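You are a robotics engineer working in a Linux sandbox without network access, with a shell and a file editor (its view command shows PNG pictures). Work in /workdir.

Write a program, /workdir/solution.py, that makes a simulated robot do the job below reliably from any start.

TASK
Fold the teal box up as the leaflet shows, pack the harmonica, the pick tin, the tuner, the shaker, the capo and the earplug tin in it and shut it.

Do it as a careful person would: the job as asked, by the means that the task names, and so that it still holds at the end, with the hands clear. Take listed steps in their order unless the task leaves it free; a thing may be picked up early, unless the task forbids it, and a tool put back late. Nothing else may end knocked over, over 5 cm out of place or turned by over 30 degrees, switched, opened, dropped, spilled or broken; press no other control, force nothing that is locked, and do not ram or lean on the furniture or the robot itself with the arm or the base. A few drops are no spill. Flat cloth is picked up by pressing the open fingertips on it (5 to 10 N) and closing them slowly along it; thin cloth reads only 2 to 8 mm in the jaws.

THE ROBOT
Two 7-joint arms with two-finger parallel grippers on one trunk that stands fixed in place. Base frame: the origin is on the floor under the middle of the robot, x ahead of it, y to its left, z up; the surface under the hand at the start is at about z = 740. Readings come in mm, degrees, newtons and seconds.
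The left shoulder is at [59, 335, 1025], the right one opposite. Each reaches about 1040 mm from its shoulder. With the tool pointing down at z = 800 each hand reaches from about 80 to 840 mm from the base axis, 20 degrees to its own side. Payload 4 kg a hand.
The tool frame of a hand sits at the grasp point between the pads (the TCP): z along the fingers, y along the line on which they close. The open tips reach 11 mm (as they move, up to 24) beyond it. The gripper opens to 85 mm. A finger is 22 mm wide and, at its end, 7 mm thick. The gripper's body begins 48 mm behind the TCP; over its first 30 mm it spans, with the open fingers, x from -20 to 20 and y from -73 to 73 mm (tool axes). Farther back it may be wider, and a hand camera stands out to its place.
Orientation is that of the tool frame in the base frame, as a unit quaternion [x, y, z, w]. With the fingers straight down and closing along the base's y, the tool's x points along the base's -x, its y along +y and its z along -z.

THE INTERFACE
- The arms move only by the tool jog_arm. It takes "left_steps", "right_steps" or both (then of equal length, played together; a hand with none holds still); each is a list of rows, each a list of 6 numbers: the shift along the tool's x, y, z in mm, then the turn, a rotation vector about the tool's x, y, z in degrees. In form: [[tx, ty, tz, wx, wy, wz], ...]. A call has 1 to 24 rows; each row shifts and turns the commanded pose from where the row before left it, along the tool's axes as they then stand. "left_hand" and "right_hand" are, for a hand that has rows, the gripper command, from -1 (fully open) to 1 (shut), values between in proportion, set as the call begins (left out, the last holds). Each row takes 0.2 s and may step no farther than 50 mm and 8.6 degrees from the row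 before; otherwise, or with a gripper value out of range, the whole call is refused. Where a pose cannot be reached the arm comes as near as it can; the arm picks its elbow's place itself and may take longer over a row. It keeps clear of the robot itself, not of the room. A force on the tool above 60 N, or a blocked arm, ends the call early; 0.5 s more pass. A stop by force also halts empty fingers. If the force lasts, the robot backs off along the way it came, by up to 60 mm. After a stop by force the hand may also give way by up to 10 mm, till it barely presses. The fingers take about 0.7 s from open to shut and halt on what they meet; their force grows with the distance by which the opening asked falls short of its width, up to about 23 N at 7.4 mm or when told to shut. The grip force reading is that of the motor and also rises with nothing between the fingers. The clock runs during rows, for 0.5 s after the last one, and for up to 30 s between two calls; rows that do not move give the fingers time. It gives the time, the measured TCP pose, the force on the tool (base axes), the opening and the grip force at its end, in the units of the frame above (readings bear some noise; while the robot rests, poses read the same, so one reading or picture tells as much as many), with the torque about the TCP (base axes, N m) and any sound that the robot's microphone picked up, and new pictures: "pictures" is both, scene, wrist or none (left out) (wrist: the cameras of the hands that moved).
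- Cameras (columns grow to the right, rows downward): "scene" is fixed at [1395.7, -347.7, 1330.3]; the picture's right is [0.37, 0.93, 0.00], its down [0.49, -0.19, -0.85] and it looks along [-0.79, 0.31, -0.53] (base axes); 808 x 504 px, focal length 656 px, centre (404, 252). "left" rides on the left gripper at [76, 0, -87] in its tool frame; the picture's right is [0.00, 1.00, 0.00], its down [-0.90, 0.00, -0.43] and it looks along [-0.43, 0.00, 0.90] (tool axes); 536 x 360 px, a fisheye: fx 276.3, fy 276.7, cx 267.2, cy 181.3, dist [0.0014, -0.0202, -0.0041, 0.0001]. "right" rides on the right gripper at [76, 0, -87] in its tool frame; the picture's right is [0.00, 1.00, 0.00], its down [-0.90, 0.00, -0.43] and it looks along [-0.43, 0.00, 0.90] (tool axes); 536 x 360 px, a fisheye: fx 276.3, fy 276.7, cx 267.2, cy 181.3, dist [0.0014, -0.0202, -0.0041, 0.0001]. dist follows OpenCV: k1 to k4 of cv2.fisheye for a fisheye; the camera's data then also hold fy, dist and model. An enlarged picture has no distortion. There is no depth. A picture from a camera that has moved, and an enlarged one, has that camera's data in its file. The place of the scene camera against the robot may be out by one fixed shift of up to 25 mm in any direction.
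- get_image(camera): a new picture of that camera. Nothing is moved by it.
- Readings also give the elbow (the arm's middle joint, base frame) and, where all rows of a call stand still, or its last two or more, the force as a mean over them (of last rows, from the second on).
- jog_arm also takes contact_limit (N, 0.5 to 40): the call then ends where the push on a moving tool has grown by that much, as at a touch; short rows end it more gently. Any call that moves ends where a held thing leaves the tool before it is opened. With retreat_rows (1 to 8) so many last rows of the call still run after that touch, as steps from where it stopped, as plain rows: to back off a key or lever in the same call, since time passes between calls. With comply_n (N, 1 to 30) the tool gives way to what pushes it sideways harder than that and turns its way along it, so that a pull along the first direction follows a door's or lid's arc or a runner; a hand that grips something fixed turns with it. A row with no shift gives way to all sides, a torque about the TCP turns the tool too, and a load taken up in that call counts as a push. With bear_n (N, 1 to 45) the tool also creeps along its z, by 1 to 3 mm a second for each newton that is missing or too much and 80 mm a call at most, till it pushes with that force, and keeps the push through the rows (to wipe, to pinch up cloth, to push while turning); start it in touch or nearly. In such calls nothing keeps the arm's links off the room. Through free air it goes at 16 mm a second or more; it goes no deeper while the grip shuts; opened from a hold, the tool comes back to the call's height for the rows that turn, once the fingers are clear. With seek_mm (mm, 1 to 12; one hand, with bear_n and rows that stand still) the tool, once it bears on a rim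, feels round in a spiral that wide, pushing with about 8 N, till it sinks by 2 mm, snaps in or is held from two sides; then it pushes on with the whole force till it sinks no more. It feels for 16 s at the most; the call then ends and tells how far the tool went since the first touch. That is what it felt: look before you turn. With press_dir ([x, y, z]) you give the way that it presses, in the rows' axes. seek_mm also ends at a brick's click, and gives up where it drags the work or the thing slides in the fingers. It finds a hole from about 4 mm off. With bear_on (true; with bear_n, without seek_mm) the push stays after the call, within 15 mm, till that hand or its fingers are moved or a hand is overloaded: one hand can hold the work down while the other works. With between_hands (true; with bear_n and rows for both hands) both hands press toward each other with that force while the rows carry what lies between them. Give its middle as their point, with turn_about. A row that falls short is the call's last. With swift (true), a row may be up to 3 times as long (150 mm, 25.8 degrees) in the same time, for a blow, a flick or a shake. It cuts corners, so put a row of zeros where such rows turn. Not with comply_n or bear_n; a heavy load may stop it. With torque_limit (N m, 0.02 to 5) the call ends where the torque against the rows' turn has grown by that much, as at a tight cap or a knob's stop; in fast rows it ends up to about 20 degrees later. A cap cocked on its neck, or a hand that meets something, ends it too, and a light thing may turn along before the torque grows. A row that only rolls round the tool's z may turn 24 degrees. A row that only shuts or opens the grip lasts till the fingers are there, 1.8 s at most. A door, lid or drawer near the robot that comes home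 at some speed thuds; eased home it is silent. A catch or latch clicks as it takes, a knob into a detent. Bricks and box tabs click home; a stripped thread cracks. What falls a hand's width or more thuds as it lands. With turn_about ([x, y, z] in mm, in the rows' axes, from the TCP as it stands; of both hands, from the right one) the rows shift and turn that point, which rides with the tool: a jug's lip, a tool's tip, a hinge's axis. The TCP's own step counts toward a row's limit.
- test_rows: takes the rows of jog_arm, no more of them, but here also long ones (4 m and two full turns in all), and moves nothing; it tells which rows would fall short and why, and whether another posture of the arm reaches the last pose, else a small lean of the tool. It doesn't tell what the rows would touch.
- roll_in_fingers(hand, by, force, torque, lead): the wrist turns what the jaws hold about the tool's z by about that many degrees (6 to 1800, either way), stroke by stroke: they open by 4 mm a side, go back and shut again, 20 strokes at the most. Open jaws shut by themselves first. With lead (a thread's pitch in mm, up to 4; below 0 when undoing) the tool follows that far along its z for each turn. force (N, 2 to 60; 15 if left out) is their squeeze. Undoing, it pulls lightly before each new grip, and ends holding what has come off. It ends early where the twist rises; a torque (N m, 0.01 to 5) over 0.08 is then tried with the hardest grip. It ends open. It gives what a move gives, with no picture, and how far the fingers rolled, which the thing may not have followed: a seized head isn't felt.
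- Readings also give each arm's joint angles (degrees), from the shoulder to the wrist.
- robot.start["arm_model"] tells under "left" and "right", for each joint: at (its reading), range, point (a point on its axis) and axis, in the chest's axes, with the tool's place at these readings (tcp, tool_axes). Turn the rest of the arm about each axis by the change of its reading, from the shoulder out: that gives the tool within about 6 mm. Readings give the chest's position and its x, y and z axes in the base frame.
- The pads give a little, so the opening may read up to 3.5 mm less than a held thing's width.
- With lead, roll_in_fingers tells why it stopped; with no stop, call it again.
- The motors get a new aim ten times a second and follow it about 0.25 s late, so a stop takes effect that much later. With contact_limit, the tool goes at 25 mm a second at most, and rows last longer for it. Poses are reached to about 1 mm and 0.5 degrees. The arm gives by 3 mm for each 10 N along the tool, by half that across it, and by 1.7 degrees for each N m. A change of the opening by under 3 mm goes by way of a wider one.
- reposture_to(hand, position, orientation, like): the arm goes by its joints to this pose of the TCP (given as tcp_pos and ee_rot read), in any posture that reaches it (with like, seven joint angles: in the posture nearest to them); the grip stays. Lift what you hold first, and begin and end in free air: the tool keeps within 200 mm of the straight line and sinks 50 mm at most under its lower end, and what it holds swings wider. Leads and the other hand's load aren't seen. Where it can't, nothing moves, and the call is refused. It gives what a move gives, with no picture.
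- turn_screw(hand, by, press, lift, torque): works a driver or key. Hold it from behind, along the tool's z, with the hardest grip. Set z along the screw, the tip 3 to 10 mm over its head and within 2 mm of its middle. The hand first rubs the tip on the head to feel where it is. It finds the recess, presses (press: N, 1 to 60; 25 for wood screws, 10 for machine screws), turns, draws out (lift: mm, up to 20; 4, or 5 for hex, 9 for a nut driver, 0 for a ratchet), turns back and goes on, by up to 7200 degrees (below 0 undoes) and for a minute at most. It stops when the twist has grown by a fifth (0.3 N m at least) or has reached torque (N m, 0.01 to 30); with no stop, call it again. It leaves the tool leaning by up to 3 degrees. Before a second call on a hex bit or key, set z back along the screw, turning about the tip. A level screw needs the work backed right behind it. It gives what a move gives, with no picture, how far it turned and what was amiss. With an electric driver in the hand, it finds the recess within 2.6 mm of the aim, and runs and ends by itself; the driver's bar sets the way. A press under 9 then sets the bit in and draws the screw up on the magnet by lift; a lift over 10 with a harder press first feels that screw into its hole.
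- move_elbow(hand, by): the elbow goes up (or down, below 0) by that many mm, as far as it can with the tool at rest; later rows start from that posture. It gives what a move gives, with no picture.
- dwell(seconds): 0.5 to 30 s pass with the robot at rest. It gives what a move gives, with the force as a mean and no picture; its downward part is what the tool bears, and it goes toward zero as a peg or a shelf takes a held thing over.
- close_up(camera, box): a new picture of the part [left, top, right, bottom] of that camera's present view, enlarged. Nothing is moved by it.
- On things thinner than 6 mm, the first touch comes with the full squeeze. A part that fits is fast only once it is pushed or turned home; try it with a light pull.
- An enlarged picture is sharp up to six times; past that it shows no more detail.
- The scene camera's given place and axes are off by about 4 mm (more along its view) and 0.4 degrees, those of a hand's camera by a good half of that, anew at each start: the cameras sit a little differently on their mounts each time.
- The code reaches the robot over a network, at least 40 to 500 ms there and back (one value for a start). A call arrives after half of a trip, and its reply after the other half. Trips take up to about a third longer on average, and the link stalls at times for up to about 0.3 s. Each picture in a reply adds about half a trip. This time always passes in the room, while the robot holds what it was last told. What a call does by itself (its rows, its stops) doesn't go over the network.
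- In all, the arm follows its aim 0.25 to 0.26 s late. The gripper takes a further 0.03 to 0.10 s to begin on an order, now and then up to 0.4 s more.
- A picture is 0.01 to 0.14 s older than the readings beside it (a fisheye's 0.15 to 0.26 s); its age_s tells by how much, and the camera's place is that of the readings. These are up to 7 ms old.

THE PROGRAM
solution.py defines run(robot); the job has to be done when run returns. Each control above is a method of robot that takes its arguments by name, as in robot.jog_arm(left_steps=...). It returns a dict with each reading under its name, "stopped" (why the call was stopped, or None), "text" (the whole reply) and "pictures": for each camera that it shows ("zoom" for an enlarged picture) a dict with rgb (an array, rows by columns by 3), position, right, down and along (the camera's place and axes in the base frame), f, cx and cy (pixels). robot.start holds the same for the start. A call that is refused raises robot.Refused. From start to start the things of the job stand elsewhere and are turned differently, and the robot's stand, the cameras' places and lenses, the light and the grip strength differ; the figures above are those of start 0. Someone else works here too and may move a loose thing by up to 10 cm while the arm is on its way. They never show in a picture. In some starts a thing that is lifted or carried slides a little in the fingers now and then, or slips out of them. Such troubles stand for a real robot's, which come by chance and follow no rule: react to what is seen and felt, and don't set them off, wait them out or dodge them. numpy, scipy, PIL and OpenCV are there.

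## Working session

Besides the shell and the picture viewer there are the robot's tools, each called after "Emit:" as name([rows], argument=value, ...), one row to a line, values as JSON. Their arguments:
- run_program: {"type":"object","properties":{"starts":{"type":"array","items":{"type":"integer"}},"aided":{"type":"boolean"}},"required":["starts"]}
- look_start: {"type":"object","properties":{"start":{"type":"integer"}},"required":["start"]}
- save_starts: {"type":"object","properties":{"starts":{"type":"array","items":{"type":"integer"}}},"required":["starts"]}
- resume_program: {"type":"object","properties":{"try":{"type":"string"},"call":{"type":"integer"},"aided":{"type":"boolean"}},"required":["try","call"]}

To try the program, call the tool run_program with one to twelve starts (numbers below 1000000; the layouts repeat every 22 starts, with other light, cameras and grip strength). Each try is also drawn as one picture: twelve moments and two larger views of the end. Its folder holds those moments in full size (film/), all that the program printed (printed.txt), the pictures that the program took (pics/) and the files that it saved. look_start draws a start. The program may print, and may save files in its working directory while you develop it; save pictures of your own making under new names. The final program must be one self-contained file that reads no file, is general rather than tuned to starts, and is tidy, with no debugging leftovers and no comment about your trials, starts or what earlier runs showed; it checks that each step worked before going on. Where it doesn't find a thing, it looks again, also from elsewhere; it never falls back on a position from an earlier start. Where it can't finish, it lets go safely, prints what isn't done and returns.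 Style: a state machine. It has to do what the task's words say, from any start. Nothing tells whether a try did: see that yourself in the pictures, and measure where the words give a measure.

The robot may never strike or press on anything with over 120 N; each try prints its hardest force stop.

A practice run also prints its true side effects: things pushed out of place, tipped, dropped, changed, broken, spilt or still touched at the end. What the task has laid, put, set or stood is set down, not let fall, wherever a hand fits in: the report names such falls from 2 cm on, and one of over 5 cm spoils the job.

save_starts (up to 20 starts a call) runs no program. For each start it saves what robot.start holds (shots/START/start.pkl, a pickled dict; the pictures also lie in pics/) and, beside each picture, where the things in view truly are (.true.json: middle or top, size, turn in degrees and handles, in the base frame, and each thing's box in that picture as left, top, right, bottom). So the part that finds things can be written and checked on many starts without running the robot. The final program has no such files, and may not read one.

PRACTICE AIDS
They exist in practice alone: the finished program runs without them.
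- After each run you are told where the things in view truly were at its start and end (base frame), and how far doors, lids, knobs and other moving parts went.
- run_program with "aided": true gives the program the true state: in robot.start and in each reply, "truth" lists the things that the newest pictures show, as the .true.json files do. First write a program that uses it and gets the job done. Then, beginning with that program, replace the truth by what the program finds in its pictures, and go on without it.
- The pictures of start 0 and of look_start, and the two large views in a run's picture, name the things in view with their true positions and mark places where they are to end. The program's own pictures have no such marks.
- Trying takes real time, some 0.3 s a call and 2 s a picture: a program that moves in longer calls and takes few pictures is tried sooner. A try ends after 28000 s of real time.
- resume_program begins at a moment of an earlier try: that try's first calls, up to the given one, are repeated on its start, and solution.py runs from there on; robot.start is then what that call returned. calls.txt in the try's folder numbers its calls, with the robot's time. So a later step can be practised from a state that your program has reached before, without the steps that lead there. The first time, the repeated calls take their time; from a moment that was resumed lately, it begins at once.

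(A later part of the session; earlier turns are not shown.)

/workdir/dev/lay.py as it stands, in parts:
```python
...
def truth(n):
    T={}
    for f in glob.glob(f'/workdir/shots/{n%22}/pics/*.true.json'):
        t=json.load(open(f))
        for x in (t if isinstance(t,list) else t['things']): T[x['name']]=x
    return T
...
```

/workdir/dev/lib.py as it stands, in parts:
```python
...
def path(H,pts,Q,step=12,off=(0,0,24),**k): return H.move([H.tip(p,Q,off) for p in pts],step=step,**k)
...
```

```bash
cd /workdir/dev; for f in e12 e13 e14 e15 e19 e20; do echo "#### $f"; cat $f.py; done; echo; echo "### collect"; cat collect.py; cat ld.py data.py lay.py
```

```text
#### e12
def lidpose(H,b,t,lam,s=108,deep=0):
    cb,sb=cs(b);ct,st=cs(t);cl,sl=cs(lam)
    n=A(0,st,-ct);x=A(0,cl,-sl)
    c=A(0,71.5+47.1*cb,2+47.1*sb)+s*A(0,ct,st)+(1.5-deep+22*max(0,-x@n))*n
    return H.tip(c,lean(90,lam)@down(90),(-11,0,24))
def run(robot):
    W=World(robot);L,R=W.L,W.R
    sn=lambda n:W.snap(n,at=(0,20,60),r=200)
    L.to((120,260,110),down(30));unhold(R,80)
    R.to((0,-60,110),lean(-90,20)@down(-45))
    QH=lean(-90,20)@down(-90);R.to((0,-76,58),QH,fix=True)
    d=unit(-Z+.33*unit((A(59,-335,0)-R.p)*A(1,1,0)))
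    R.move([],still=6,bear_n=20,bear_on=True,press_dir=list(R.R.T@d));R.sync();R.log('hold')
    L.to((0,272,110),down(90))
    lift(L,(0,71.5),(0,1),181.5,down(90),F=5,stages=(6,20,45));sn('lift')
    L.move([L.tip((0,71.5+181*np.cos(np.radians(a))+11,181*np.sin(np.radians(a))-d),down(90)) for a,d in((55,6),(65,12),(75,18),(85,23))],step=15);L.log();sn('85')
    L.move([lidpose(L,85,t,(t-90)/4) for t in range(95,151,8)],step=15);L.log();sn('143')
    sn=lambda n:W.snap(n,at=(40,0,40),r=130)
    for b,t in ((83,158),(83,168),(88,175),(90,180)):
        L.go(*lidpose(L,b,t,15),step=4,contact_limit=25);L.log();sn(str(t))
    L.go(*lidpose(L,90,180,15,deep=6),step=2);L.log();sn('press')
    W.call('dwell',seconds=6)
    L.bby(0,0,14,step=2);sn('rel')
    L.bby(0,0,80,step=10);sn('rel')
#### e13
def lidpose(H,b,t,lam,s=108,deep=0):
    cb,sb=cs(b);ct,st=cs(t);cl,sl=cs(lam)
    n=A(0,st,-ct);x=A(0,cl,-sl)
    c=A(0,71.5+47.1*cb,2+47.1*sb)+s*A(0,ct,st)+(1.5-deep+22*max(0,-x@n))*n
    return H.tip(c,lean(90,lam)@down(90),(-11,0,24))
def run(robot):
    W=World(robot);L,R=W.L,W.R
    sn=lambda n:W.snap(n,at=(0,100,60),r=200)
    lift(L,(0,118.6),(0,1),134.5,down(90),F=6,stages=(8,25,48));sn('lift')
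    for seg in ([(0,65,110,10),(0,75,70,25),(0,80,35,30)],[(25,85,38,30),(50,95,41,25)],[(75,118,44,20),(90,135,48,15)],[(90,140,95,15)]):
        L.move([lidpose(L,b,t,lam,s) for b,t,s,lam in seg],step=10,turn=5);L.log();sn(str(seg[-1][1]))
    sn=lambda n:W.snap(n,at=(30,20,40),r=150)
    for b,t,s in ((90,155,100),(90,166,104),(90,175,107),(90,180,110)):
        L.go(*lidpose(L,b,t,15,s),step=4,contact_limit=25);L.log();sn(str(t))
    L.go(*lidpose(L,90,180,15,110,deep=8),step=2);L.log();sn('press')
    W.call('dwell',seconds=6)
    L.bby(0,0,16,step=2);sn('rel')
    L.bby(0,0,80,step=10);sn('rel')
#### e14
def lidpose(H,b,t,lam,s=108,deep=0):
    cb,sb=cs(b);ct,st=cs(t);cl,sl=cs(lam)
    n=A(0,st,-ct);x=A(0,cl,-sl)
    c=A(0,71.5+47.1*cb,2+47.1*sb)+s*A(0,ct,st)+(1.5-deep+22*max(0,-x@n))*n
    return H.tip(c,lean(90,lam)@down(90),(-11,0,24))
def wing(H,hinge,d,r,Q,Q2,shift=(0,0,0)):
    W=H.W;sn=lambda n:W.snap(n,at=(*hinge,20),r=130)
    lift(H,hinge,d,r,Q,F=13,stages=(20,50))
    d=A(*d,0);h=A(*hinge,0)
    H.bby(*(30*d+8*Z),step=15);H.sync()
    path(H,[h+(r+14)*d+7*Z,h+30*d+8*Z,h+10*d+22*Z],Q,step=15)
    h=h+shift
    path(H,[h-8*d+24*Z,h-22*d+18*Z]+[h-24*d+5*Z]*18+[h-20*d+25*Z],Q2,step=25,turn=8.5)
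    path(H,[h-0*d+32*Z,h+20*d+32*Z,h+20*d+80*Z],Q2,step=15);sn('rel')
def run(robot):
    W=World(robot);L,R=W.L,W.R
    wing(L,(-91.9,190),(-1,0),38.8,down(0),lean(180,20)@down(0),(0,10,0))
    L.to((-110,280,100),down(-45));L.to((0,300,90),down(-90))
    sn=lambda n:W.snap(n,at=(0,250,20),r=130);Q=down(-90)
    lift(L,(0,251.6),(0,1),38.4,Q,F=15,stages=(20,50));L.bby(0,30,8,step=15);L.sync()
    path(L,[(0,304,7),(0,282,8),(0,262,22),(0,255,24)],Q,step=12,still=8);sn('110');L.log()
    path(L,[(0,290,24),(0,290,80)],Q,step=20);sn('rel')
    L.to((110,280,100),down(-45));L.to((150,200,90),down(0))
    wing(L,(91.9,195),(1,0),38.8,down(0),down(0),(0,15,0))
    L.to((120,260,110),down(30));unhold(R,80)
    R.to((0,-60,110),lean(-90,20)@down(-45));W.snap('pre')
    QH=lean(-90,20)@down(-90);R.to((0,-76,58),QH,fix=True)
    d=unit(-Z+.33*unit((A(59,-335,0)-R.p)*A(1,1,0)))
    R.move([],still=6,bear_n=25,bear_on=True,press_dir=list(R.R.T@d));R.sync();R.log('hold')
    L.to((0,272,110),down(90))
    sn=lambda n:W.snap(n,at=(0,100,60),r=200)
    lift(L,(0,118.6),(0,1),134.5,down(90),F=9,stages=(8,25,52),gap=22);sn('lift')
    for seg in ([(0,55,125,0),(0,70,120,10),(0,78,90,22),(0,80,35,30)],[(25,85,38,30),(50,95,41,25),(75,118,44,20),(90,135,48,20)],[(90,145,70,20),(90,158,80,20)]):
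        L.move([lidpose(L,b,t,lam,s) for b,t,s,lam in seg],step=10,turn=5);L.log();sn(str(seg[-1][1]))
#### e15
def lidpose(H,b,t,lam,s=108,deep=0):
    cb,sb=cs(b);ct,st=cs(t);cl,sl=cs(lam)
    n=A(0,st,-ct);x=A(0,cl,-sl)
    c=A(0,71.5+47.1*cb,2+47.1*sb)+s*A(0,ct,st)+(1.5-deep+22*max(0,-x@n))*n
    return H.tip(c,lean(90,lam)@down(90),(-11,0,24))
def run(robot):
    W=World(robot);L,R=W.L,W.R
    sn=lambda n:W.snap(n,at=(0,100,60),r=200)
    lift(L,(0,118.6),(0,1),134.5,down(90),F=10,stages=(8,25,52),gap=5,out=28);sn('lift')
    for seg in ([(0,55,125,0),(0,70,120,10),(0,78,90,22),(0,80,35,30)],[(25,85,38,30),(50,95,41,25),(75,118,44,20),(90,135,48,20)]):
        L.move([lidpose(L,b,t,lam,s) for b,t,s,lam in seg],step=10,turn=5);L.log();sn(str(seg[-1][1]))
    sn=lambda n:W.snap(n,at=(30,0,60),r=150)
    Q=lean(-90,30)@down(-90);off=(-11,0,24)
    R.sync();R.bby(-4,-8,18,step=6);R.sync();R.to((0,-110,90),Q,off);sn('Roff')
    L.move([lidpose(L,b,t,lam,s) for b,t,s,lam in [(90,145,62,20),(90,158,75,20)]],step=6,turn=5);L.log();sn('158')
    path(R,[(0,-90,88),(0,-72,82)],Q,off=off,step=6);R.log();sn('push')
    path(R,[(0,-56,73)],Q,off=off,step=4);R.log();L.log();sn('push2')
    both(W,lidpose(L,90,169,20,78),R.tip((0,-60,64),Q,off),6);R.log();L.log();sn('in')
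    R.bby(0,-40,10)
    L.go(*lidpose(L,90,180,20,82),step=4);L.log();sn('180')
    L.go(*lidpose(L,90,180,20,84,deep=8),step=2);L.log();sn('press')
    W.call('dwell',seconds=6)
    L.bby(0,0,16,step=2)
    L.bby(0,0,80,step=20);sn('rel')
    W.call('dwell',seconds=6);W.snap('end',at=(0,50,40),r=150)
#### e19
def lidpose(H,b,t,lam,s=108,deep=0):
    cb,sb=cs(b);ct,st=cs(t);cl,sl=cs(lam)
    n=A(0,st,-ct);x=A(0,cl,-sl)
    c=A(0,71.5+47.1*cb,2+47.1*sb)+s*A(0,ct,st)+(1.5-deep+22*max(0,-x@n))*n
    return H.tip(c,lean(90,lam)@down(90),(-11,0,24))
def cage(H,t,f,b=88,g=45,r=25,up=0):
    e=lambda a:A(0,*cs(a))
    T=A(0,71.5,2+up)+47.1*e(b)+133*e(t)+r*e(t+f)+1.5*e(t+f-90)
    d=r*cs(f)[1]+1.5-1.5*cs(f)[0]
    a=np.degrees(np.arcsin(d/g))-(180-t)
    return H.tip(T,lean(-90,a)@down(0),(0,g/2,tipz(g)))
def run(robot):
    W=World(robot);L,R=W.L,W.R;W.track=0
    sn=lambda n:W.snap(n,at=(0,110,70),r=200)
    R.sync();R.bby(0,0,20);R.sync()
    QH=lean(-90,28)@down(-90);R.to((0,-75,56),QH,fix=True)
    d=unit(-Z+.33*unit((A(59,-335,0)-R.p)*A(1,1,0))+.17*W.B@Y)
    R.move([],still=6,bear_n=22,bear_on=True,press_dir=list(R.R.T@d));R.sync();R.log('hold')
    Q=lean(90,15)@down(0);off=(0,4.5,24)
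    pol=lambda c,r,a:(0,c+r*cs(a)[0],2+r*cs(a)[1])
    L.to((0,280,100),down(0));L.to((0,287,70),Q,off);L.to((0,285,15),Q,off,fix=True)
    path(L,[(0,252,15)],Q,off=off,step=8);L.log();sn('flap')
    path(L,[pol(118.6,134.5,a) for a in np.linspace(12,72,9)],Q,off=off,step=20,still=3);L.log();sn('p1')
    path(L,[pol(118.6,r,a) for r,a in((137,58),(142,45),(165,35),(175,35))],Q,off=off,step=20);sn('rel')
    L.to((0,265,140),down(0));L.to((0,265,140),down(90));off=(-11,0,24)
    L.move([L.tip((0,256,48),lean(90,5)@down(90),off),L.tip((0,233,48),lean(90,28)@down(90),off)],step=20);L.log();sn('behind')
    Q=lean(90,28)@down(90)
    # fold on the finger face, 16 mm above the tip
    def fold(b,l): return L.tip(A(0,71.5,2)+47.1*A(0,*cs(b))+133*A(0,*cs(b+l))+A(0,1.5,-.7),Q,(-11,0,8))
    L.move([fold(0,30),fold(4,37),fold(12,39),fold(22,40)],step=12);L.log();sn('b22')
    L.move([lidpose(L,b,b+40,28,s) for b,s in[(30,116),(40,110),(50,98),(60,85)]],step=12);L.log();sn('b60')
    L.move([lidpose(L,b,b+40,28,s) for b,s in[(70,72),(80,60),(91,50)]],step=12,still=8);L.log();sn('b90')
    sn=lambda n:W.snap(n,at=(30,10,70),r=150)
    L.move([lidpose(L,91,t,30,s) for t,s in[(140,51),(150,53)]],step=6);L.log();sn('150')
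    R.sync();R.bby(-4,-8,18,step=6);R.sync();R.to((0,-120,110),QH)
    L.move([lidpose(L,90,156,32,54)],step=3,turn=5)
    R.to((0,-110,150),lean(-90,10)@down(0),width=45)
    R.go(*cage(R,155,42,up=25),fix=True);R.go(*cage(R,155,42),step=8);R.log();sn('cage')
    Q=lean(90,25)@down(90)
    path(L,[(0,50,95),(0,90,70),(0,88,38),(0,74,38)],Q,off=off,step=15);L.log();sn('back')
    R.move([cage(R,155,f) for f in range(50,121,10)],step=4);R.log();L.log();sn('bent')
    R.move([cage(R,t,f) for t,f in((160,119),(164,117),(167,114))],step=4);R.log();L.log();sn('in')
    P=lambda v,w,a:R.tip((0,v,w),lean(-90,a)@down(0),(0,-22.5,tipz(45)))
    R.move([P(-28,71,18),P(-34,66,8),P(-36,56,0)],step=4);R.log();L.log();sn('low')
    R.move([P(-36,47,0)],step=2,still=10);R.log();L.log();sn('home')
    L.bby(0,30,10,step=8);R.bby(0,0,14,step=2);R.bby(0,0,70);L.bby(0,0,80);sn('free')
    W.call('dwell',seconds=20);sn('later')
#### e20
def lidpose(H,b,t,lam,s=108,deep=0):
    cb,sb=cs(b);ct,st=cs(t);cl,sl=cs(lam)
    n=A(0,st,-ct);x=A(0,cl,-sl)
    c=A(0,71.5+47.1*cb,2+47.1*sb)+s*A(0,ct,st)+(1.5-deep+22*max(0,-x@n))*n
    return H.tip(c,lean(90,lam)@down(90),(-11,0,24))
def cage(H,t,f,b=88,g=45,r=25,up=0):
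    e=lambda a:A(0,*cs(a))
    T=A(0,71.5,2+up)+47.1*e(b)+133*e(t)+r*e(t+f)+1.5*e(t+f-90)
    d=r*cs(f)[1]+1.5-1.5*cs(f)[0]
    a=np.degrees(np.arcsin(d/g))-(180-t)
    return H.tip(T,lean(-90,a)@down(0),(0,g/2,tipz(g)))
def run(robot):
    W=World(robot);L,R=W.L,W.R;W.track=0
    sn=lambda n:W.snap(n,at=(0,110,70),r=200)
    QH=lean(-90,28)@down(-90);off=(-11,0,24)
    pol=lambda c,r,a:(0,c+r*cs(a)[0],2+r*cs(a)[1])
    Q=lean(90,28)@down(90)
    def fold(l): return L.tip(A(0,118.6,2)+133*A(0,*cs(l))+A(0,1.5,-.7),Q,(-11,0,8))
    L.move([fold(30),fold(45),fold(58)]+[lidpose(L,0,t,lam,s) for t,s,lam in[(68,114,30),(79,100,33),(82,18,35)]],step=12,turn=5);L.log();sn('low')
    for seg in ([(59,36,33),(67,50,31)],[(74,66,29)],[(78,80,28)],[(82,96,28),(88,117,28)]):
        L.move([L.tip(pol(71.5,r,a),lean(90,lam)@down(90),off) for r,a,lam in seg],step=8);L.log();sn('sp')
    sn=lambda n:W.snap(n,at=(30,10,70),r=150)
    L.move([lidpose(L,91,t,30,s) for t,s in[(150,56)]],step=6);L.log();sn('150')
    R.sync();R.bby(-4,-8,18,step=6);R.sync();R.to((0,-120,110),QH)
    L.move([lidpose(L,90,156,32,58)],step=3,turn=5)
    R.to((0,-110,150),lean(-90,10)@down(0),width=45)
    R.go(*cage(R,155,42,up=25),fix=True);R.go(*cage(R,155,42),step=8);R.log();sn('cage')
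    Q=lean(90,25)@down(90)
    path(L,[(0,50,95),(0,90,70),(0,88,38),(0,74,38)],Q,off=off,step=15);L.log();sn('back')
    R.move([cage(R,155,f) for f in range(50,121,10)],step=4);R.log();L.log();sn('bent')
    R.move([cage(R,t,f) for t,f in((160,119),(164,117),(167,114))],step=4);R.log();L.log();sn('in')
    P=lambda v,w,a:R.tip((0,v,w),lean(-90,a)@down(0),(0,-22.5,tipz(45)))
    R.move([P(-28,71,18),P(-34,66,8),P(-36,56,0)],step=4);R.log();L.log();sn('low')
    R.move([P(-36,47,0)],step=2,still=10);R.log();L.log();sn('home')
    L.bby(0,30,10,step=8);R.bby(0,0,14,step=2);R.bby(0,0,70);L.bby(0,0,80);sn('free')
    W.call('dwell',seconds=20);sn('later')

### collect
import pickle
def run(robot):
    np.set_printoptions(suppress=True,precision=1)
    rd=dict(robot.start);L,R=Arm(robot,rd,'left'),Arm(robot,rd,'right')
    T={t['name']:t for t in robot.start['truth']};D=[]
    log=open('log.txt','w')
    for c,p in robot.start['pictures'].items(): D.append(('start',c,p,dict(T),None))
    def pic(tag,a):
        c=a.name if a else 'scene'
        r=robot.get_image(camera=c);T.update({t['name']:t for t in r['truth']});D.append((tag,c,r['pictures'][c],dict(T),a and (tuple(a.pose),a.opening)))
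    try:
        for a in (R,L):
            a.shift(Z*(1120-a.aim.place[2]))
            a.reposture(Pose(vec(430,a.side*170,1130),pointing(0,10,180)));print(rd[a.name+'_joint angles'],rd[a.name+'_elbow'],file=log)
        for a in (R,L): pic('near',a)
        for a in (R,L):
            a.travel(Pose(vec(680,a.side*150-30,1130),pointing(0,32,180)),300);pic('far',a)
        b=T['teal box'];o=vec(*b['centre'][:2],740);B=turned(b['yaw']*Z)
        park={L:Pose(vec(400,230,1060),pointing(0)),R:Pose(vec(380,-400,1000),pointing(0))}
        L.travel(park[L],300)
        for a in (R,L):
            for az,h in ((-80,170),(0,260),(80,170)):
                a.travel(Pose(vec(min(o[0],600)-20,o[1]+50,740+h),pointing(az,15,180)),150);pic('cal',a)
            a.travel(park[a],200)
        for n in ('harmonica','pick tin','tuner','shaker','capo','earplug tin'):
            t=T[n];c=vec(*t['centre'][:2],740)
            a=min((L,R),key=lambda a:norm(c-a.shoulder)+(1000 if norm((c-a.shoulder)[:2])<300 else 0));out=bearing(c-a.shoulder)
            P=Pose(c+75*Z,pointing(out+wrap(t['yaw']-out,180)))
            far=not a.reaches(P)
            for k in range(5,75,5):
                if a.reaches(P): break
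                P=pose_at(c+(t['size'][2]+40)*Z,pointing(out,k,out+180))
            a.travel(P,130,opening=85);pic('hover '+n,a)
            if far and k>=20:
                a.follow([shifted(P,-36*Z)],opening=0,step=8)
                a.press(6,a.plumb(),wait=1);print(n,k,'press',a.force,a.pose.place-a.aim.place,file=log)
                d=-15*unit((c-a.shoulder)*(1,1,0))
                a.press(6,a.plumb(),[shifted(a.aim,d)],step=5);print(n,'drag',d,a.force,a.pose.place-a.aim.place,file=log)
                a.sync();a.shift(40*Z);a.grip(85);pic('hover '+n,a);print(n,'moved',vec(*T[n]['centre'])-t['centre'],T[n]['yaw']-t['yaw'],file=log)
            a.travel(park[a],130)
        pic('end',None)
    except Exception as e: print('ERR',repr(e),rd['text'][-300:])
    pickle.dump(D,open('data.pkl','wb'));log.close()
import sys,glob;sys.path.insert(0,'/workdir/dev')
from data import *
for f in sorted(glob.glob('/workdir/src/*.py')): exec(compile(open(f).read(),f,'exec'))
np.set_printoptions(suppress=True,precision=2,linewidth=200)
def mkview(d,mounts):
    tag,c,p,T,h=d
    bl=[b@h[0][1].T+h[0][0] for b in hand_blocks(h[1])[:4]] if h else []
    return View(p,mounts[c],bl)
def draw(v,box,k=2):
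    im=cv2.resize(v.picture['rgb'],None,fx=k,fy=k);im[cv2.resize(v.clear,None,fx=k,fy=k)<.5]//=2
    e=box.edges();pts,px,_=box.rims(v,e);g,vis,t,a=box.find_rims(v,e,2)
    for p,gg,vv in zip(px,g,vis):
        if vv: cv2.circle(im,tuple(int(x) for x in (p+.5)*k),1,(255,255,0) if gg else (255,0,0),-1)
    return im
import pickle,glob,cv2,numpy as np
def load(run='031'):
    return {int(d.split('start')[1]):pickle.load(open(d+'/data.pkl','rb')) for d in sorted(glob.glob(f'/workdir/runs/{run}_*'))}
def mont(ims,c,path='/workdir/pics/m.png',k=1):
    ims=[cv2.resize(i,None,fx=k,fy=k,interpolation=cv2.INTER_AREA) for i in ims]
    h=max(i.shape[0] for i in ims);w=max(i.shape[1] for i in ims)
    ims=[cv2.copyMakeBorder(i,0,h-i.shape[0],0,w-i.shape[1],0) for i in ims]
    while len(ims)%c: ims.append(ims[0]*0)
    cv2.imwrite(path,np.vstack([np.hstack(ims[i:i+c]) for i in range(0,len(ims),c)])[:,:,::-1])
import json,glob,numpy as np,cv2
def truth(n):
    T={}
    for f in glob.glob(f'/workdir/shots/{n%22}/pics/*.true.json'):
        t=json.load(open(f))
        for x in (t if isinstance(t,list) else t['things']): T[x['name']]=x
    return T
if __name__=='__main__':
  ims=[]
  for n in range(22):
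    T=truth(n);k=.3
    im=np.full((330,300,3),255,np.uint8)
    px=lambda P:np.int32(np.c_[(P[:,0]-150)*k,(500-P[:,1])*k])
    def poly(t,P,c):
        a=np.radians(t['yaw']);R=np.array([[np.cos(a),-np.sin(a)],[np.sin(a),np.cos(a)]]);cv2.fillPoly(im,[px(np.array(P)@R.T+t['centre'][:2])],c)
    for sy in(335,-335): cv2.circle(im,tuple(int(v) for v in px(np.array([[59,sy]]))[0]),int(730*k),(200,200,200))
    h=[(93,-170),(97,-127),(143,-127),(143,122),(92,124),(131,167),(131,230),(92,245),(86,290)]
    poly(T['teal box'],h+[(-a,b) for a,b in h[::-1]],(140,140,0))
    for nm,c in(('harmonica',(90,90,90)),('pick tin',(0,0,255)),('tuner',(0,200,230)),('shaker',(0,120,255)),('capo',(0,180,0)),('earplug tin',(255,0,0)),('leaflet',(200,220,220))):
        if nm in T:
            a,b=np.array(T[nm]['size'][:2])/2;poly(T[nm],[(a,b),(-a,b),(-a,-b),(a,-b)],c)
    cv2.putText(im,str(n),(3,20),0,.6,0,2);cv2.rectangle(im,(0,0),(299,329),0);ims.append(im)
  ims+=[ims[0]*0]*2
  cv2.imwrite('/workdir/pics/m.png',np.vstack([np.hstack(ims[i:i+6]) for i in range(0,24,6)]))
```

```bash
cd /workdir/dev; python lay.py; cat t1.py t2.py; python - <<'E'
import sys; sys.path.insert(0,'.')
from lay import truth
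import json
T=truth(0)
for k,v in T.items(): print(json.dumps(v)[:330])
E
```

```text
from ld import *
import time
D=load();res=[];M={}
for s,ds in D.items():
    mounts={c:np.zeros(6) for c in('left','right','scene')}
    t0=time.time()
    V=[mkview(d,mounts) for d in ds if d[0] in('near','far')]
    box=find_blank(V);c=box.place;t1=time.time()
    box.fit(V,spans=(14,8,4));c2=box.place
    V+=[mkview(d,mounts) for d in ds if d[0]=='cal' or d[:2]==('start','scene')]
    q=box.fit(V,spans=(12,8,4,2,2),calibrate=True)
    T=ds[0][3]['teal box'];tr=vec(*T['centre'][:2],T['yaw'])
    print(s,vec(*c)-tr,vec(*c2)-tr,vec(*box.place)-tr,round(q,2),mounts['left'],mounts['scene'],round(t1-t0,1),round(time.time()-t1,1));M[s]=(mounts,box.place)
    for v in V[5:]:
        e=box.edges();g,vis,t,a=box.find_rims(v,e,4);p,px,_=box.rims(v,e)
        k=((v.project(p+e[2])-px)*a).sum(1)
        res.append(np.where(g,((t-px)*a).sum(1)/k,np.nan))
pickle.dump(M,open('/workdir/dev/mounts.pkl','wb'))
r=np.nanmedian(res,0)
for n in PANELS:
    if (EDGE_OWNER==n).any(): print(n,r[EDGE_OWNER==n].round(1))
from ld import *
import time
D=load();M=pickle.load(open('/workdir/dev/mounts.pkl','rb'));ims=[]
rng=np.random.default_rng(0)
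def err(th,T):
    e=th.place-vec(*T[th.name]['centre'][:2],T[th.name]['yaw']);e[2]=0 if th.round else wrap(e[2],180);return f'{th.name[:4]} {norm(e[:2]):.1f} {e[2]:.0f} {th.score:.2f} |'
for s,ds in D.items():
    mounts,pl=M[s];box=Box(*pl)
    V=[mkview(d,mounts) for d in ds if d[0] in('near','far') or d[:2]==('start','scene')]
    tb=Table(V,box)
    m=tb.margin(MAP);T=ds[6][3];al=m>8
    for n in list(KINDS)[1:]: al&=np.linalg.norm(MAP-T[n]['centre'][:2],axis=2)>KINDS[n].size[0]/2+10
    print(s,[(round(bearing(n)),d) for n,d in tb.borders],err(find_thing('harmonica',V,al),T))
    o=''
    for n in KINDS:
        for d in [d for d in ds if d[0]=='hover '+n][-1:]:
            T=d[3];v=mkview(d,mounts);th=Thing(n,vec(*T[n]['centre'][:2],T[n]['yaw'])+rng.uniform(-6,6,3)).fit([v],12,18);o+=err(th,T)
            th.place[:2]+=(35,35);o+=f'{th.fit([v],12,18).score:.2f}| '
    print('   ',o)
{"name": "teal box", "centre": [623.0, -70.0, 741.0], "size": [193.0, 143.0, 3.0], "yaw": -5.0, "tilt": 0, "foot_top_z": [740.0, 743.0], "box": [60, 128, 147, 249]}
{"name": "harmonica", "centre": [408.0, -158.0, 750.0], "size": [100.0, 27.0, 20.0], "yaw": 44.0, "tilt": 0, "foot_top_z": [740.0, 760.0], "box": [9, 26, 72, 107]}
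{"name": "teal box inside", "top": [623.0, -68.0, 743.0], "size": [166.0, 106.0], "yaw": -5.0}
{"name": "pick tin", "centre": [445.0, -14.0, 748.0], "size": [56.0, 34.0, 17.0], "yaw": 128.0, "tilt": 0, "foot_top_z": [740.0, 757.0], "box": [88, 49, 136, 102]}
{"name": "tuner", "centre": [352.0, -28.0, 751.0], "size": [48.0, 38.0, 22.0], "yaw": -176.0, "tilt": 0, "foot_top_z": [740.0, 762.0], "box": [71, -18, 128, 38]}
{"name": "shaker", "centre": [1011.0, 89.0, 750.0], "size": [60.0, 32.0, 21.0], "yaw": 177.0, "tilt": 0, "foot_top_z": [740.0, 761.0], "box": [216, 339, 231, 347]}
{"name": "capo", "centre": [837.0, -44.0, 749.0], "size": [74.0, 30.0, 19.0], "yaw": -37.0, "tilt": 0, "foot_top_z": [740.0, 759.0], "box": [146, 284, 164, 311]}
{"name": "earplug tin", "centre": [849.0, 80.0, 749.0], "size": [39.0, 39.0, 19.0], "yaw": 67.0, "tilt": 0, "foot_top_z": [740.0, 759.0], "box": [198, 296, 222, 317]}
{"name": "teal box left lid wing", "centre": [531.0, 127.0, 741.0], "handles": [[518.0, 139.0, 741.0]], "moves": "turns", "axis": [0.09, 1.0, 0.0], "pivot": [548.0, 123.0, 741.0], "now": 0.0, "shut_open": [90.0, 0.0], "box": [173, 114, 266, 152]}
{"name": "leaflet", "centre": [626.0, 379.0, 873.0], "size": [420.0, 193.0, 265.0], "yaw": 1.0, "tilt": 0, "foot_top_z": [740.0, 1005.0], "box": [306, 8, 556, 440]}
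{"name": "teal box lid flap", "centre": [647.0, 200.0, 741.0], "handles": [[648.0, 212.0, 741.0]], "moves": "turns", "axis": [1.0, -0.09, 0.0], "pivot": [646.0, 181.0, 741.0], "now": 0.0, "shut_open": [90.0, 0.0], "box": [259, 155, 299, 259]}
{"name": "teal box lid", "centre": [640.0, 115.0, 741.0], "moves": "turns", "axis": [1.0, -0.09, 0.0], "pivot": [634.0, 48.0, 741.0], "now": -0.0, "shut_open": [90.0, 0.0], "box": [168, 141, 271, 262]}
{"name": "teal box left back ear", "centre": [512.0, 35.0, 741.0], "handles": [[523.0, 54.0, 741.0]], "moves": "turns", "axis": [1.0, -0.09, 0.0], "pivot": [509.0, 9.0, 741.0], "now": 0.0, "shut_open": [90.0, 0.0], "box": [130, 103, 174, 140]}
{"name": "teal box back wall", "centre": [632.0, 25.0, 741.0], "moves": "turns", "axis": [1.0, -0.09, 0.0], "pivot": [630.0, 1.0, 741.0], "now": -0.0, "shut_open": [90.0, 0.0], "box": [137, 137, 179, 256]}
{"name": "teal box left side", "centre": [504.0, -59.0, 741.0], "moves": "turns", "axis": [0.09, 1.0, 0.0], "pivot": [527.0, -61.0, 741.0], "now": 0.0, "shut_open": [90.0, 0.0], "box": [54, 94, 138, 145]}
{"name": "teal box left front ear", "centre": [495.0, -156.0, 741.0], "handles": [[503.0, -180.0, 741.0]], "moves": "turns", "axis": [-1.0, 0.09, 0.0], "pivot": [497.0, -127.0, 741.0], "now": -0.0, "shut_open": [90.0, 0.0], "box": [32, 105, 64, 139]}
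```

View /workdir/pics/m.png

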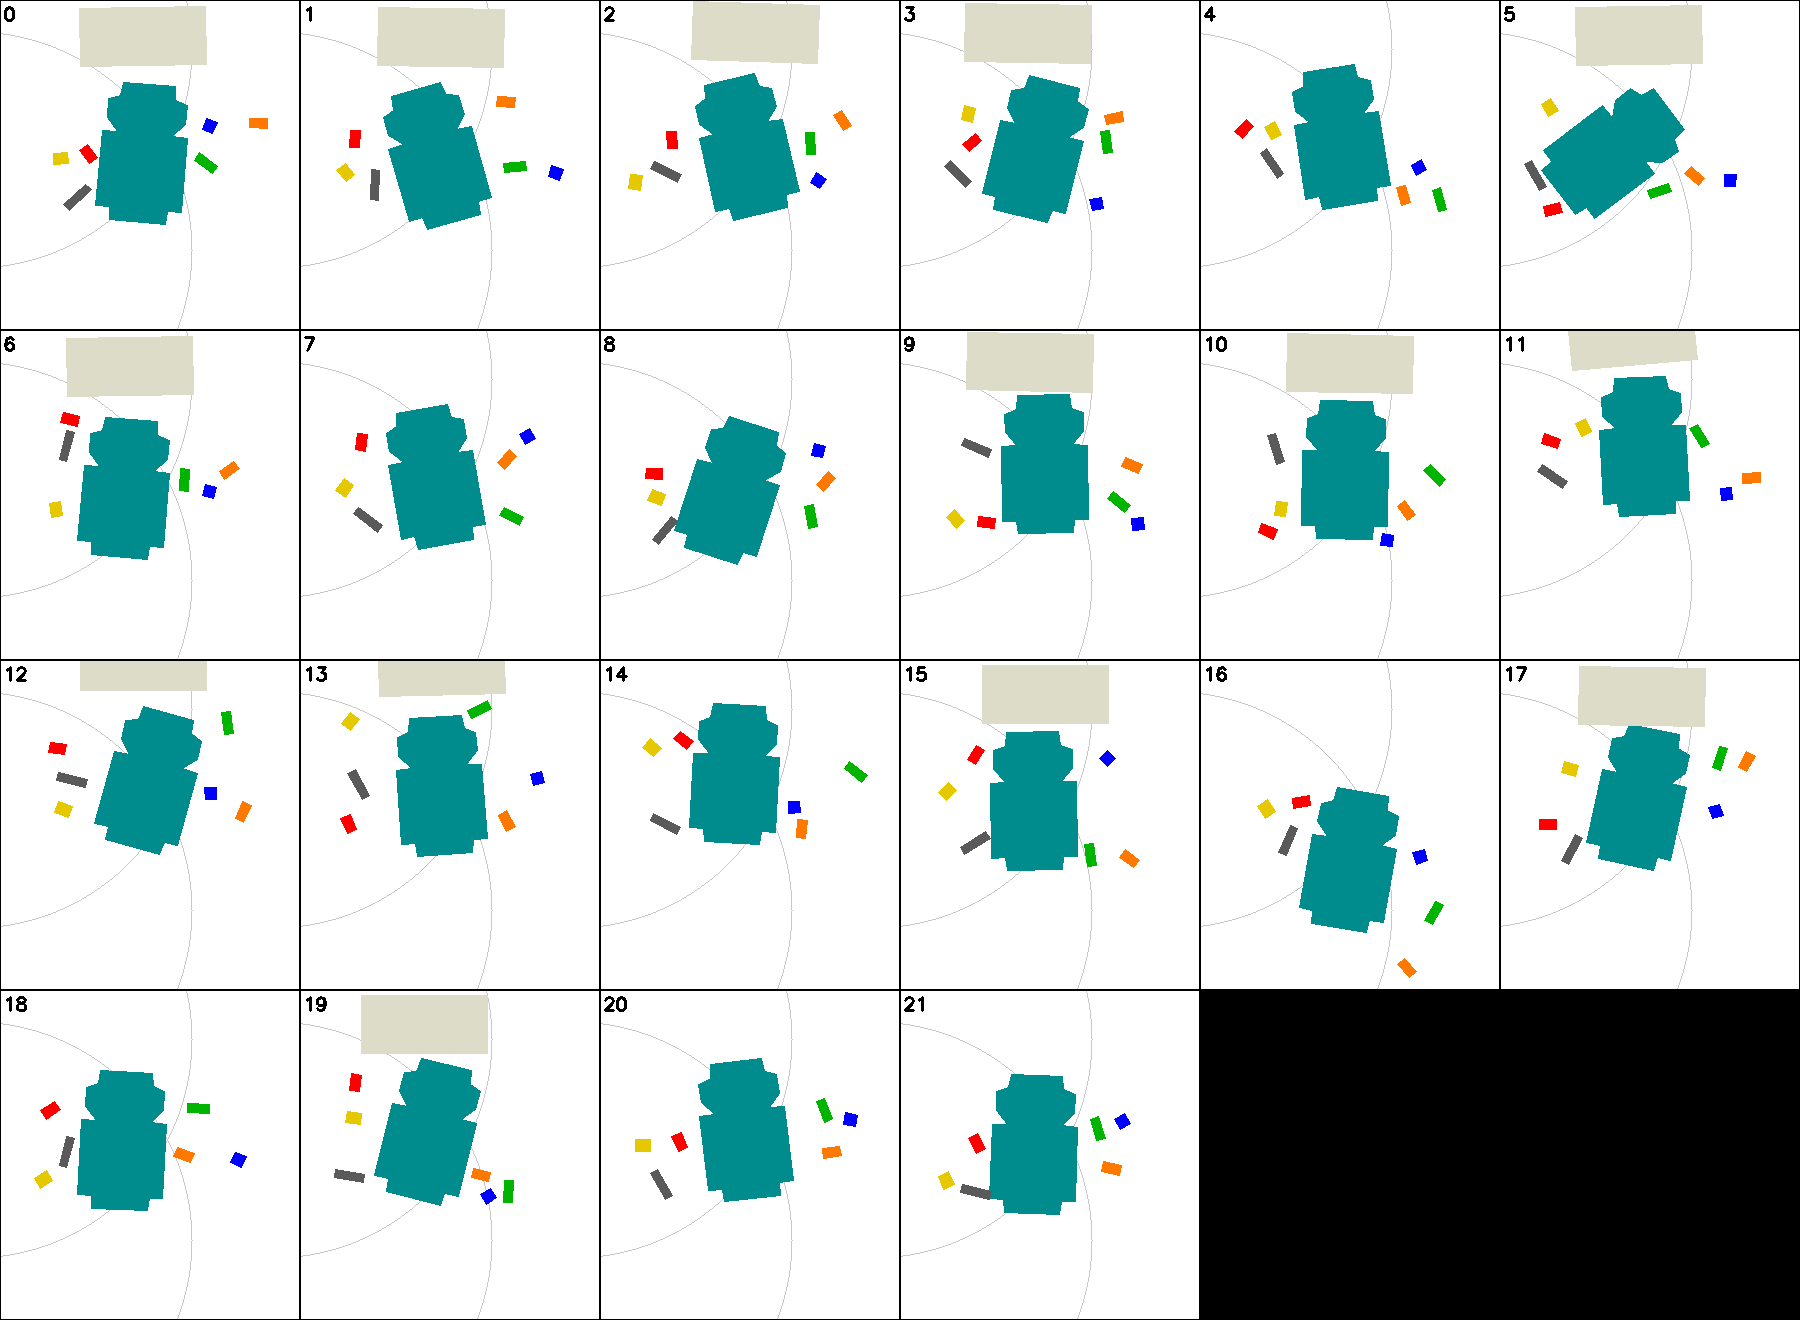

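View /workdir/start0/pics/000_scene.png

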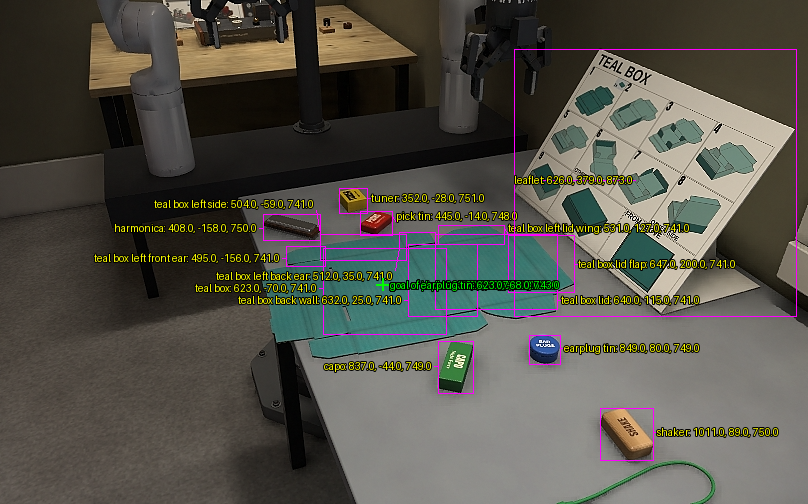

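```bash
cd /workdir; ls runs/030_start19/pics | head -6; f=$(ls runs/030_start19/pics/*zoom*.json | head -1); cat $f | tr -d ' \n'; echo; cat $(ls runs/030_start19/pics/*scene*.json | head -1) | tr -d ' \n' | cut -c1-600; echo; cat dev/pack.py; cd dev; python t2.py | grep -v '^  '
```

```text
305_zoom.json
305_zoom.png
307_scene.json
307_scene.png
308_zoom.json
308_zoom.png
{"position":[1062.2,-239.7,1577.1],"right":[0.333,0.9429,0.0],"down":[0.7655,-0.2703,-0.5839],"along":[-0.5506,0.1944,-0.8118],"f":1949.3,"cx":197.3,"cy":297.5,"age_s":0.038}
{"position":[1062.2,-239.7,1577.1],"right":[0.333,0.9429,0.0],"down":[0.7655,-0.2703,-0.5839],"along":[-0.5506,0.1944,-0.8118],"f":513.9,"cx":404.0,"cy":252.0,"age_s":0.024}

import sys,numpy as np,itertools
from scipy.optimize import linprog
rng=np.random.default_rng(int(sys.argv[1]))
S={'H':(100,27),'P':(56,34),'T':(48,38),'S':(60,32),'C':(74,30),'E':(39,39)};N=list(S)
def shapes(n,rot,ax):
    h=np.array(S[n][::-1] if rot else S[n])/2
    f=np.array([11.,11.]);f[ax]=h[ax]+9
    w=np.array([13.,13.]);w[ax]=h[ax]+11
    return h,f,w
best=[]
for it in range(25000):
    rot=rng.integers(0,2,6);ax=np.array([1-r if n in'HC' or (n!='E' and rng.random()<.6) else (r if n!='E' else rng.integers(2)) for n,r in zip(N,rot)])
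    sh=[shapes(n,r,a) for n,r,a in zip(N,rot,ax)];P=rng.uniform(-1,1,(6,2))*(65,40);last=-99;od=rng.permutation(6)
    for k in range(6):
        A=[];b=[]
        def con(co,rhs,m=1):
            r=np.zeros(13);r[12]=m
            for i,v in co: r[i]=v
            A.append(r);b.append(rhs)
        for i in range(6):
            h,f,w=sh[i]
            for d,(lo,hi),(wl,wh) in((0,(-83,83),(-95,95)),(1,(-51,55),(-63.5,66.7))):
                con([(2*i+d,1)],hi-h[d],.1);con([(2*i+d,-1)],-lo-h[d],.1);con([(2*i+d,1)],wh-w[d]);con([(2*i+d,-1)],-wl-w[d])
            for j in range(i):
                for a,c,e in((0,0,0),(0,1,0) if od[j]>od[i] else (1,0,0)):
                    s=sh[i][a]+sh[j][c]+e;D=P[i]-P[j];d=np.argmax(abs(D)-s);g=np.sign(D[d]) or 1
                    con([(2*i+d,-g),(2*j+d,g)],-s[d])
        r=linprog(-np.eye(13)[12],A,b,bounds=(None,None));P=r.x[:12].reshape(6,2);m=r.x[12]
        if m<last+.01 or (k>=1 and m<-3): break
        last=m
    best.append((m,sum(a==r and n!='E' for n,r,a in zip(N,rot,ax)),[(n,*P[i].round(1).tolist(),int(rot[i]*90),'uv'[ax[i]],int(od[i])) for i,n in enumerate(N)]))
best.sort(key=lambda b:-b[0])
for k in range(4):
    for b in [b for b in best if b[1]==k][:2]: print(round(b[0],1),b[1],b[2])
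22 [(-90, 152.5), (89, 355.0), (180, 380.0), (3, 520.0)] harm 1.1 -0 0.47 |
23 [(-90, 147.5), (88, 360.0), (179, 377.5), (3, 527.5)] harm 4.0 -0 0.36 |
27 [(-90, 182.5), (180, 287.5), (91, 327.5), (7, 542.5)] harm 1.5 -1 0.39 |
30 [(-90, 132.5), (87, 375.0), (-179, 380.0), (4, 522.5)] harm 2.5 0 0.40 |
31 [(-90, 215.0), (89, 310.0), (180, 390.0), (-2, 467.5)] harm 1.4 -1 0.47 |
33 [(-90, 175.0), (95, 340.0), (180, 390.0), (1, 485.0)] harm 1.1 0 0.51 |
35 [(-90, 142.5), (91, 367.5), (-179, 375.0), (-1, 492.5)] harm 1.1 0 0.48 |
37 [(-90, 192.5), (90, 327.5), (180, 355.0), (0, 520.0)] harm 1.8 1 0.44 |
38 [(-135, 167.5), (45, 352.5), (-45, 395.0), (135, 420.0)] harm 2.5 0 0.43 |
39 [(-90, 207.5), (89, 302.5), (180, 362.5), (-2, 497.5)] harm 3.9 -0 0.42 |
40 [(-90, 162.5), (90, 347.5), (180, 365.0), (4, 540.0)] harm 2.2 0 0.45 |
43 [(-90, 147.5), (88, 372.5), (-179, 402.5), (3, 415.0)] harm 1.6 1 0.43 |
```

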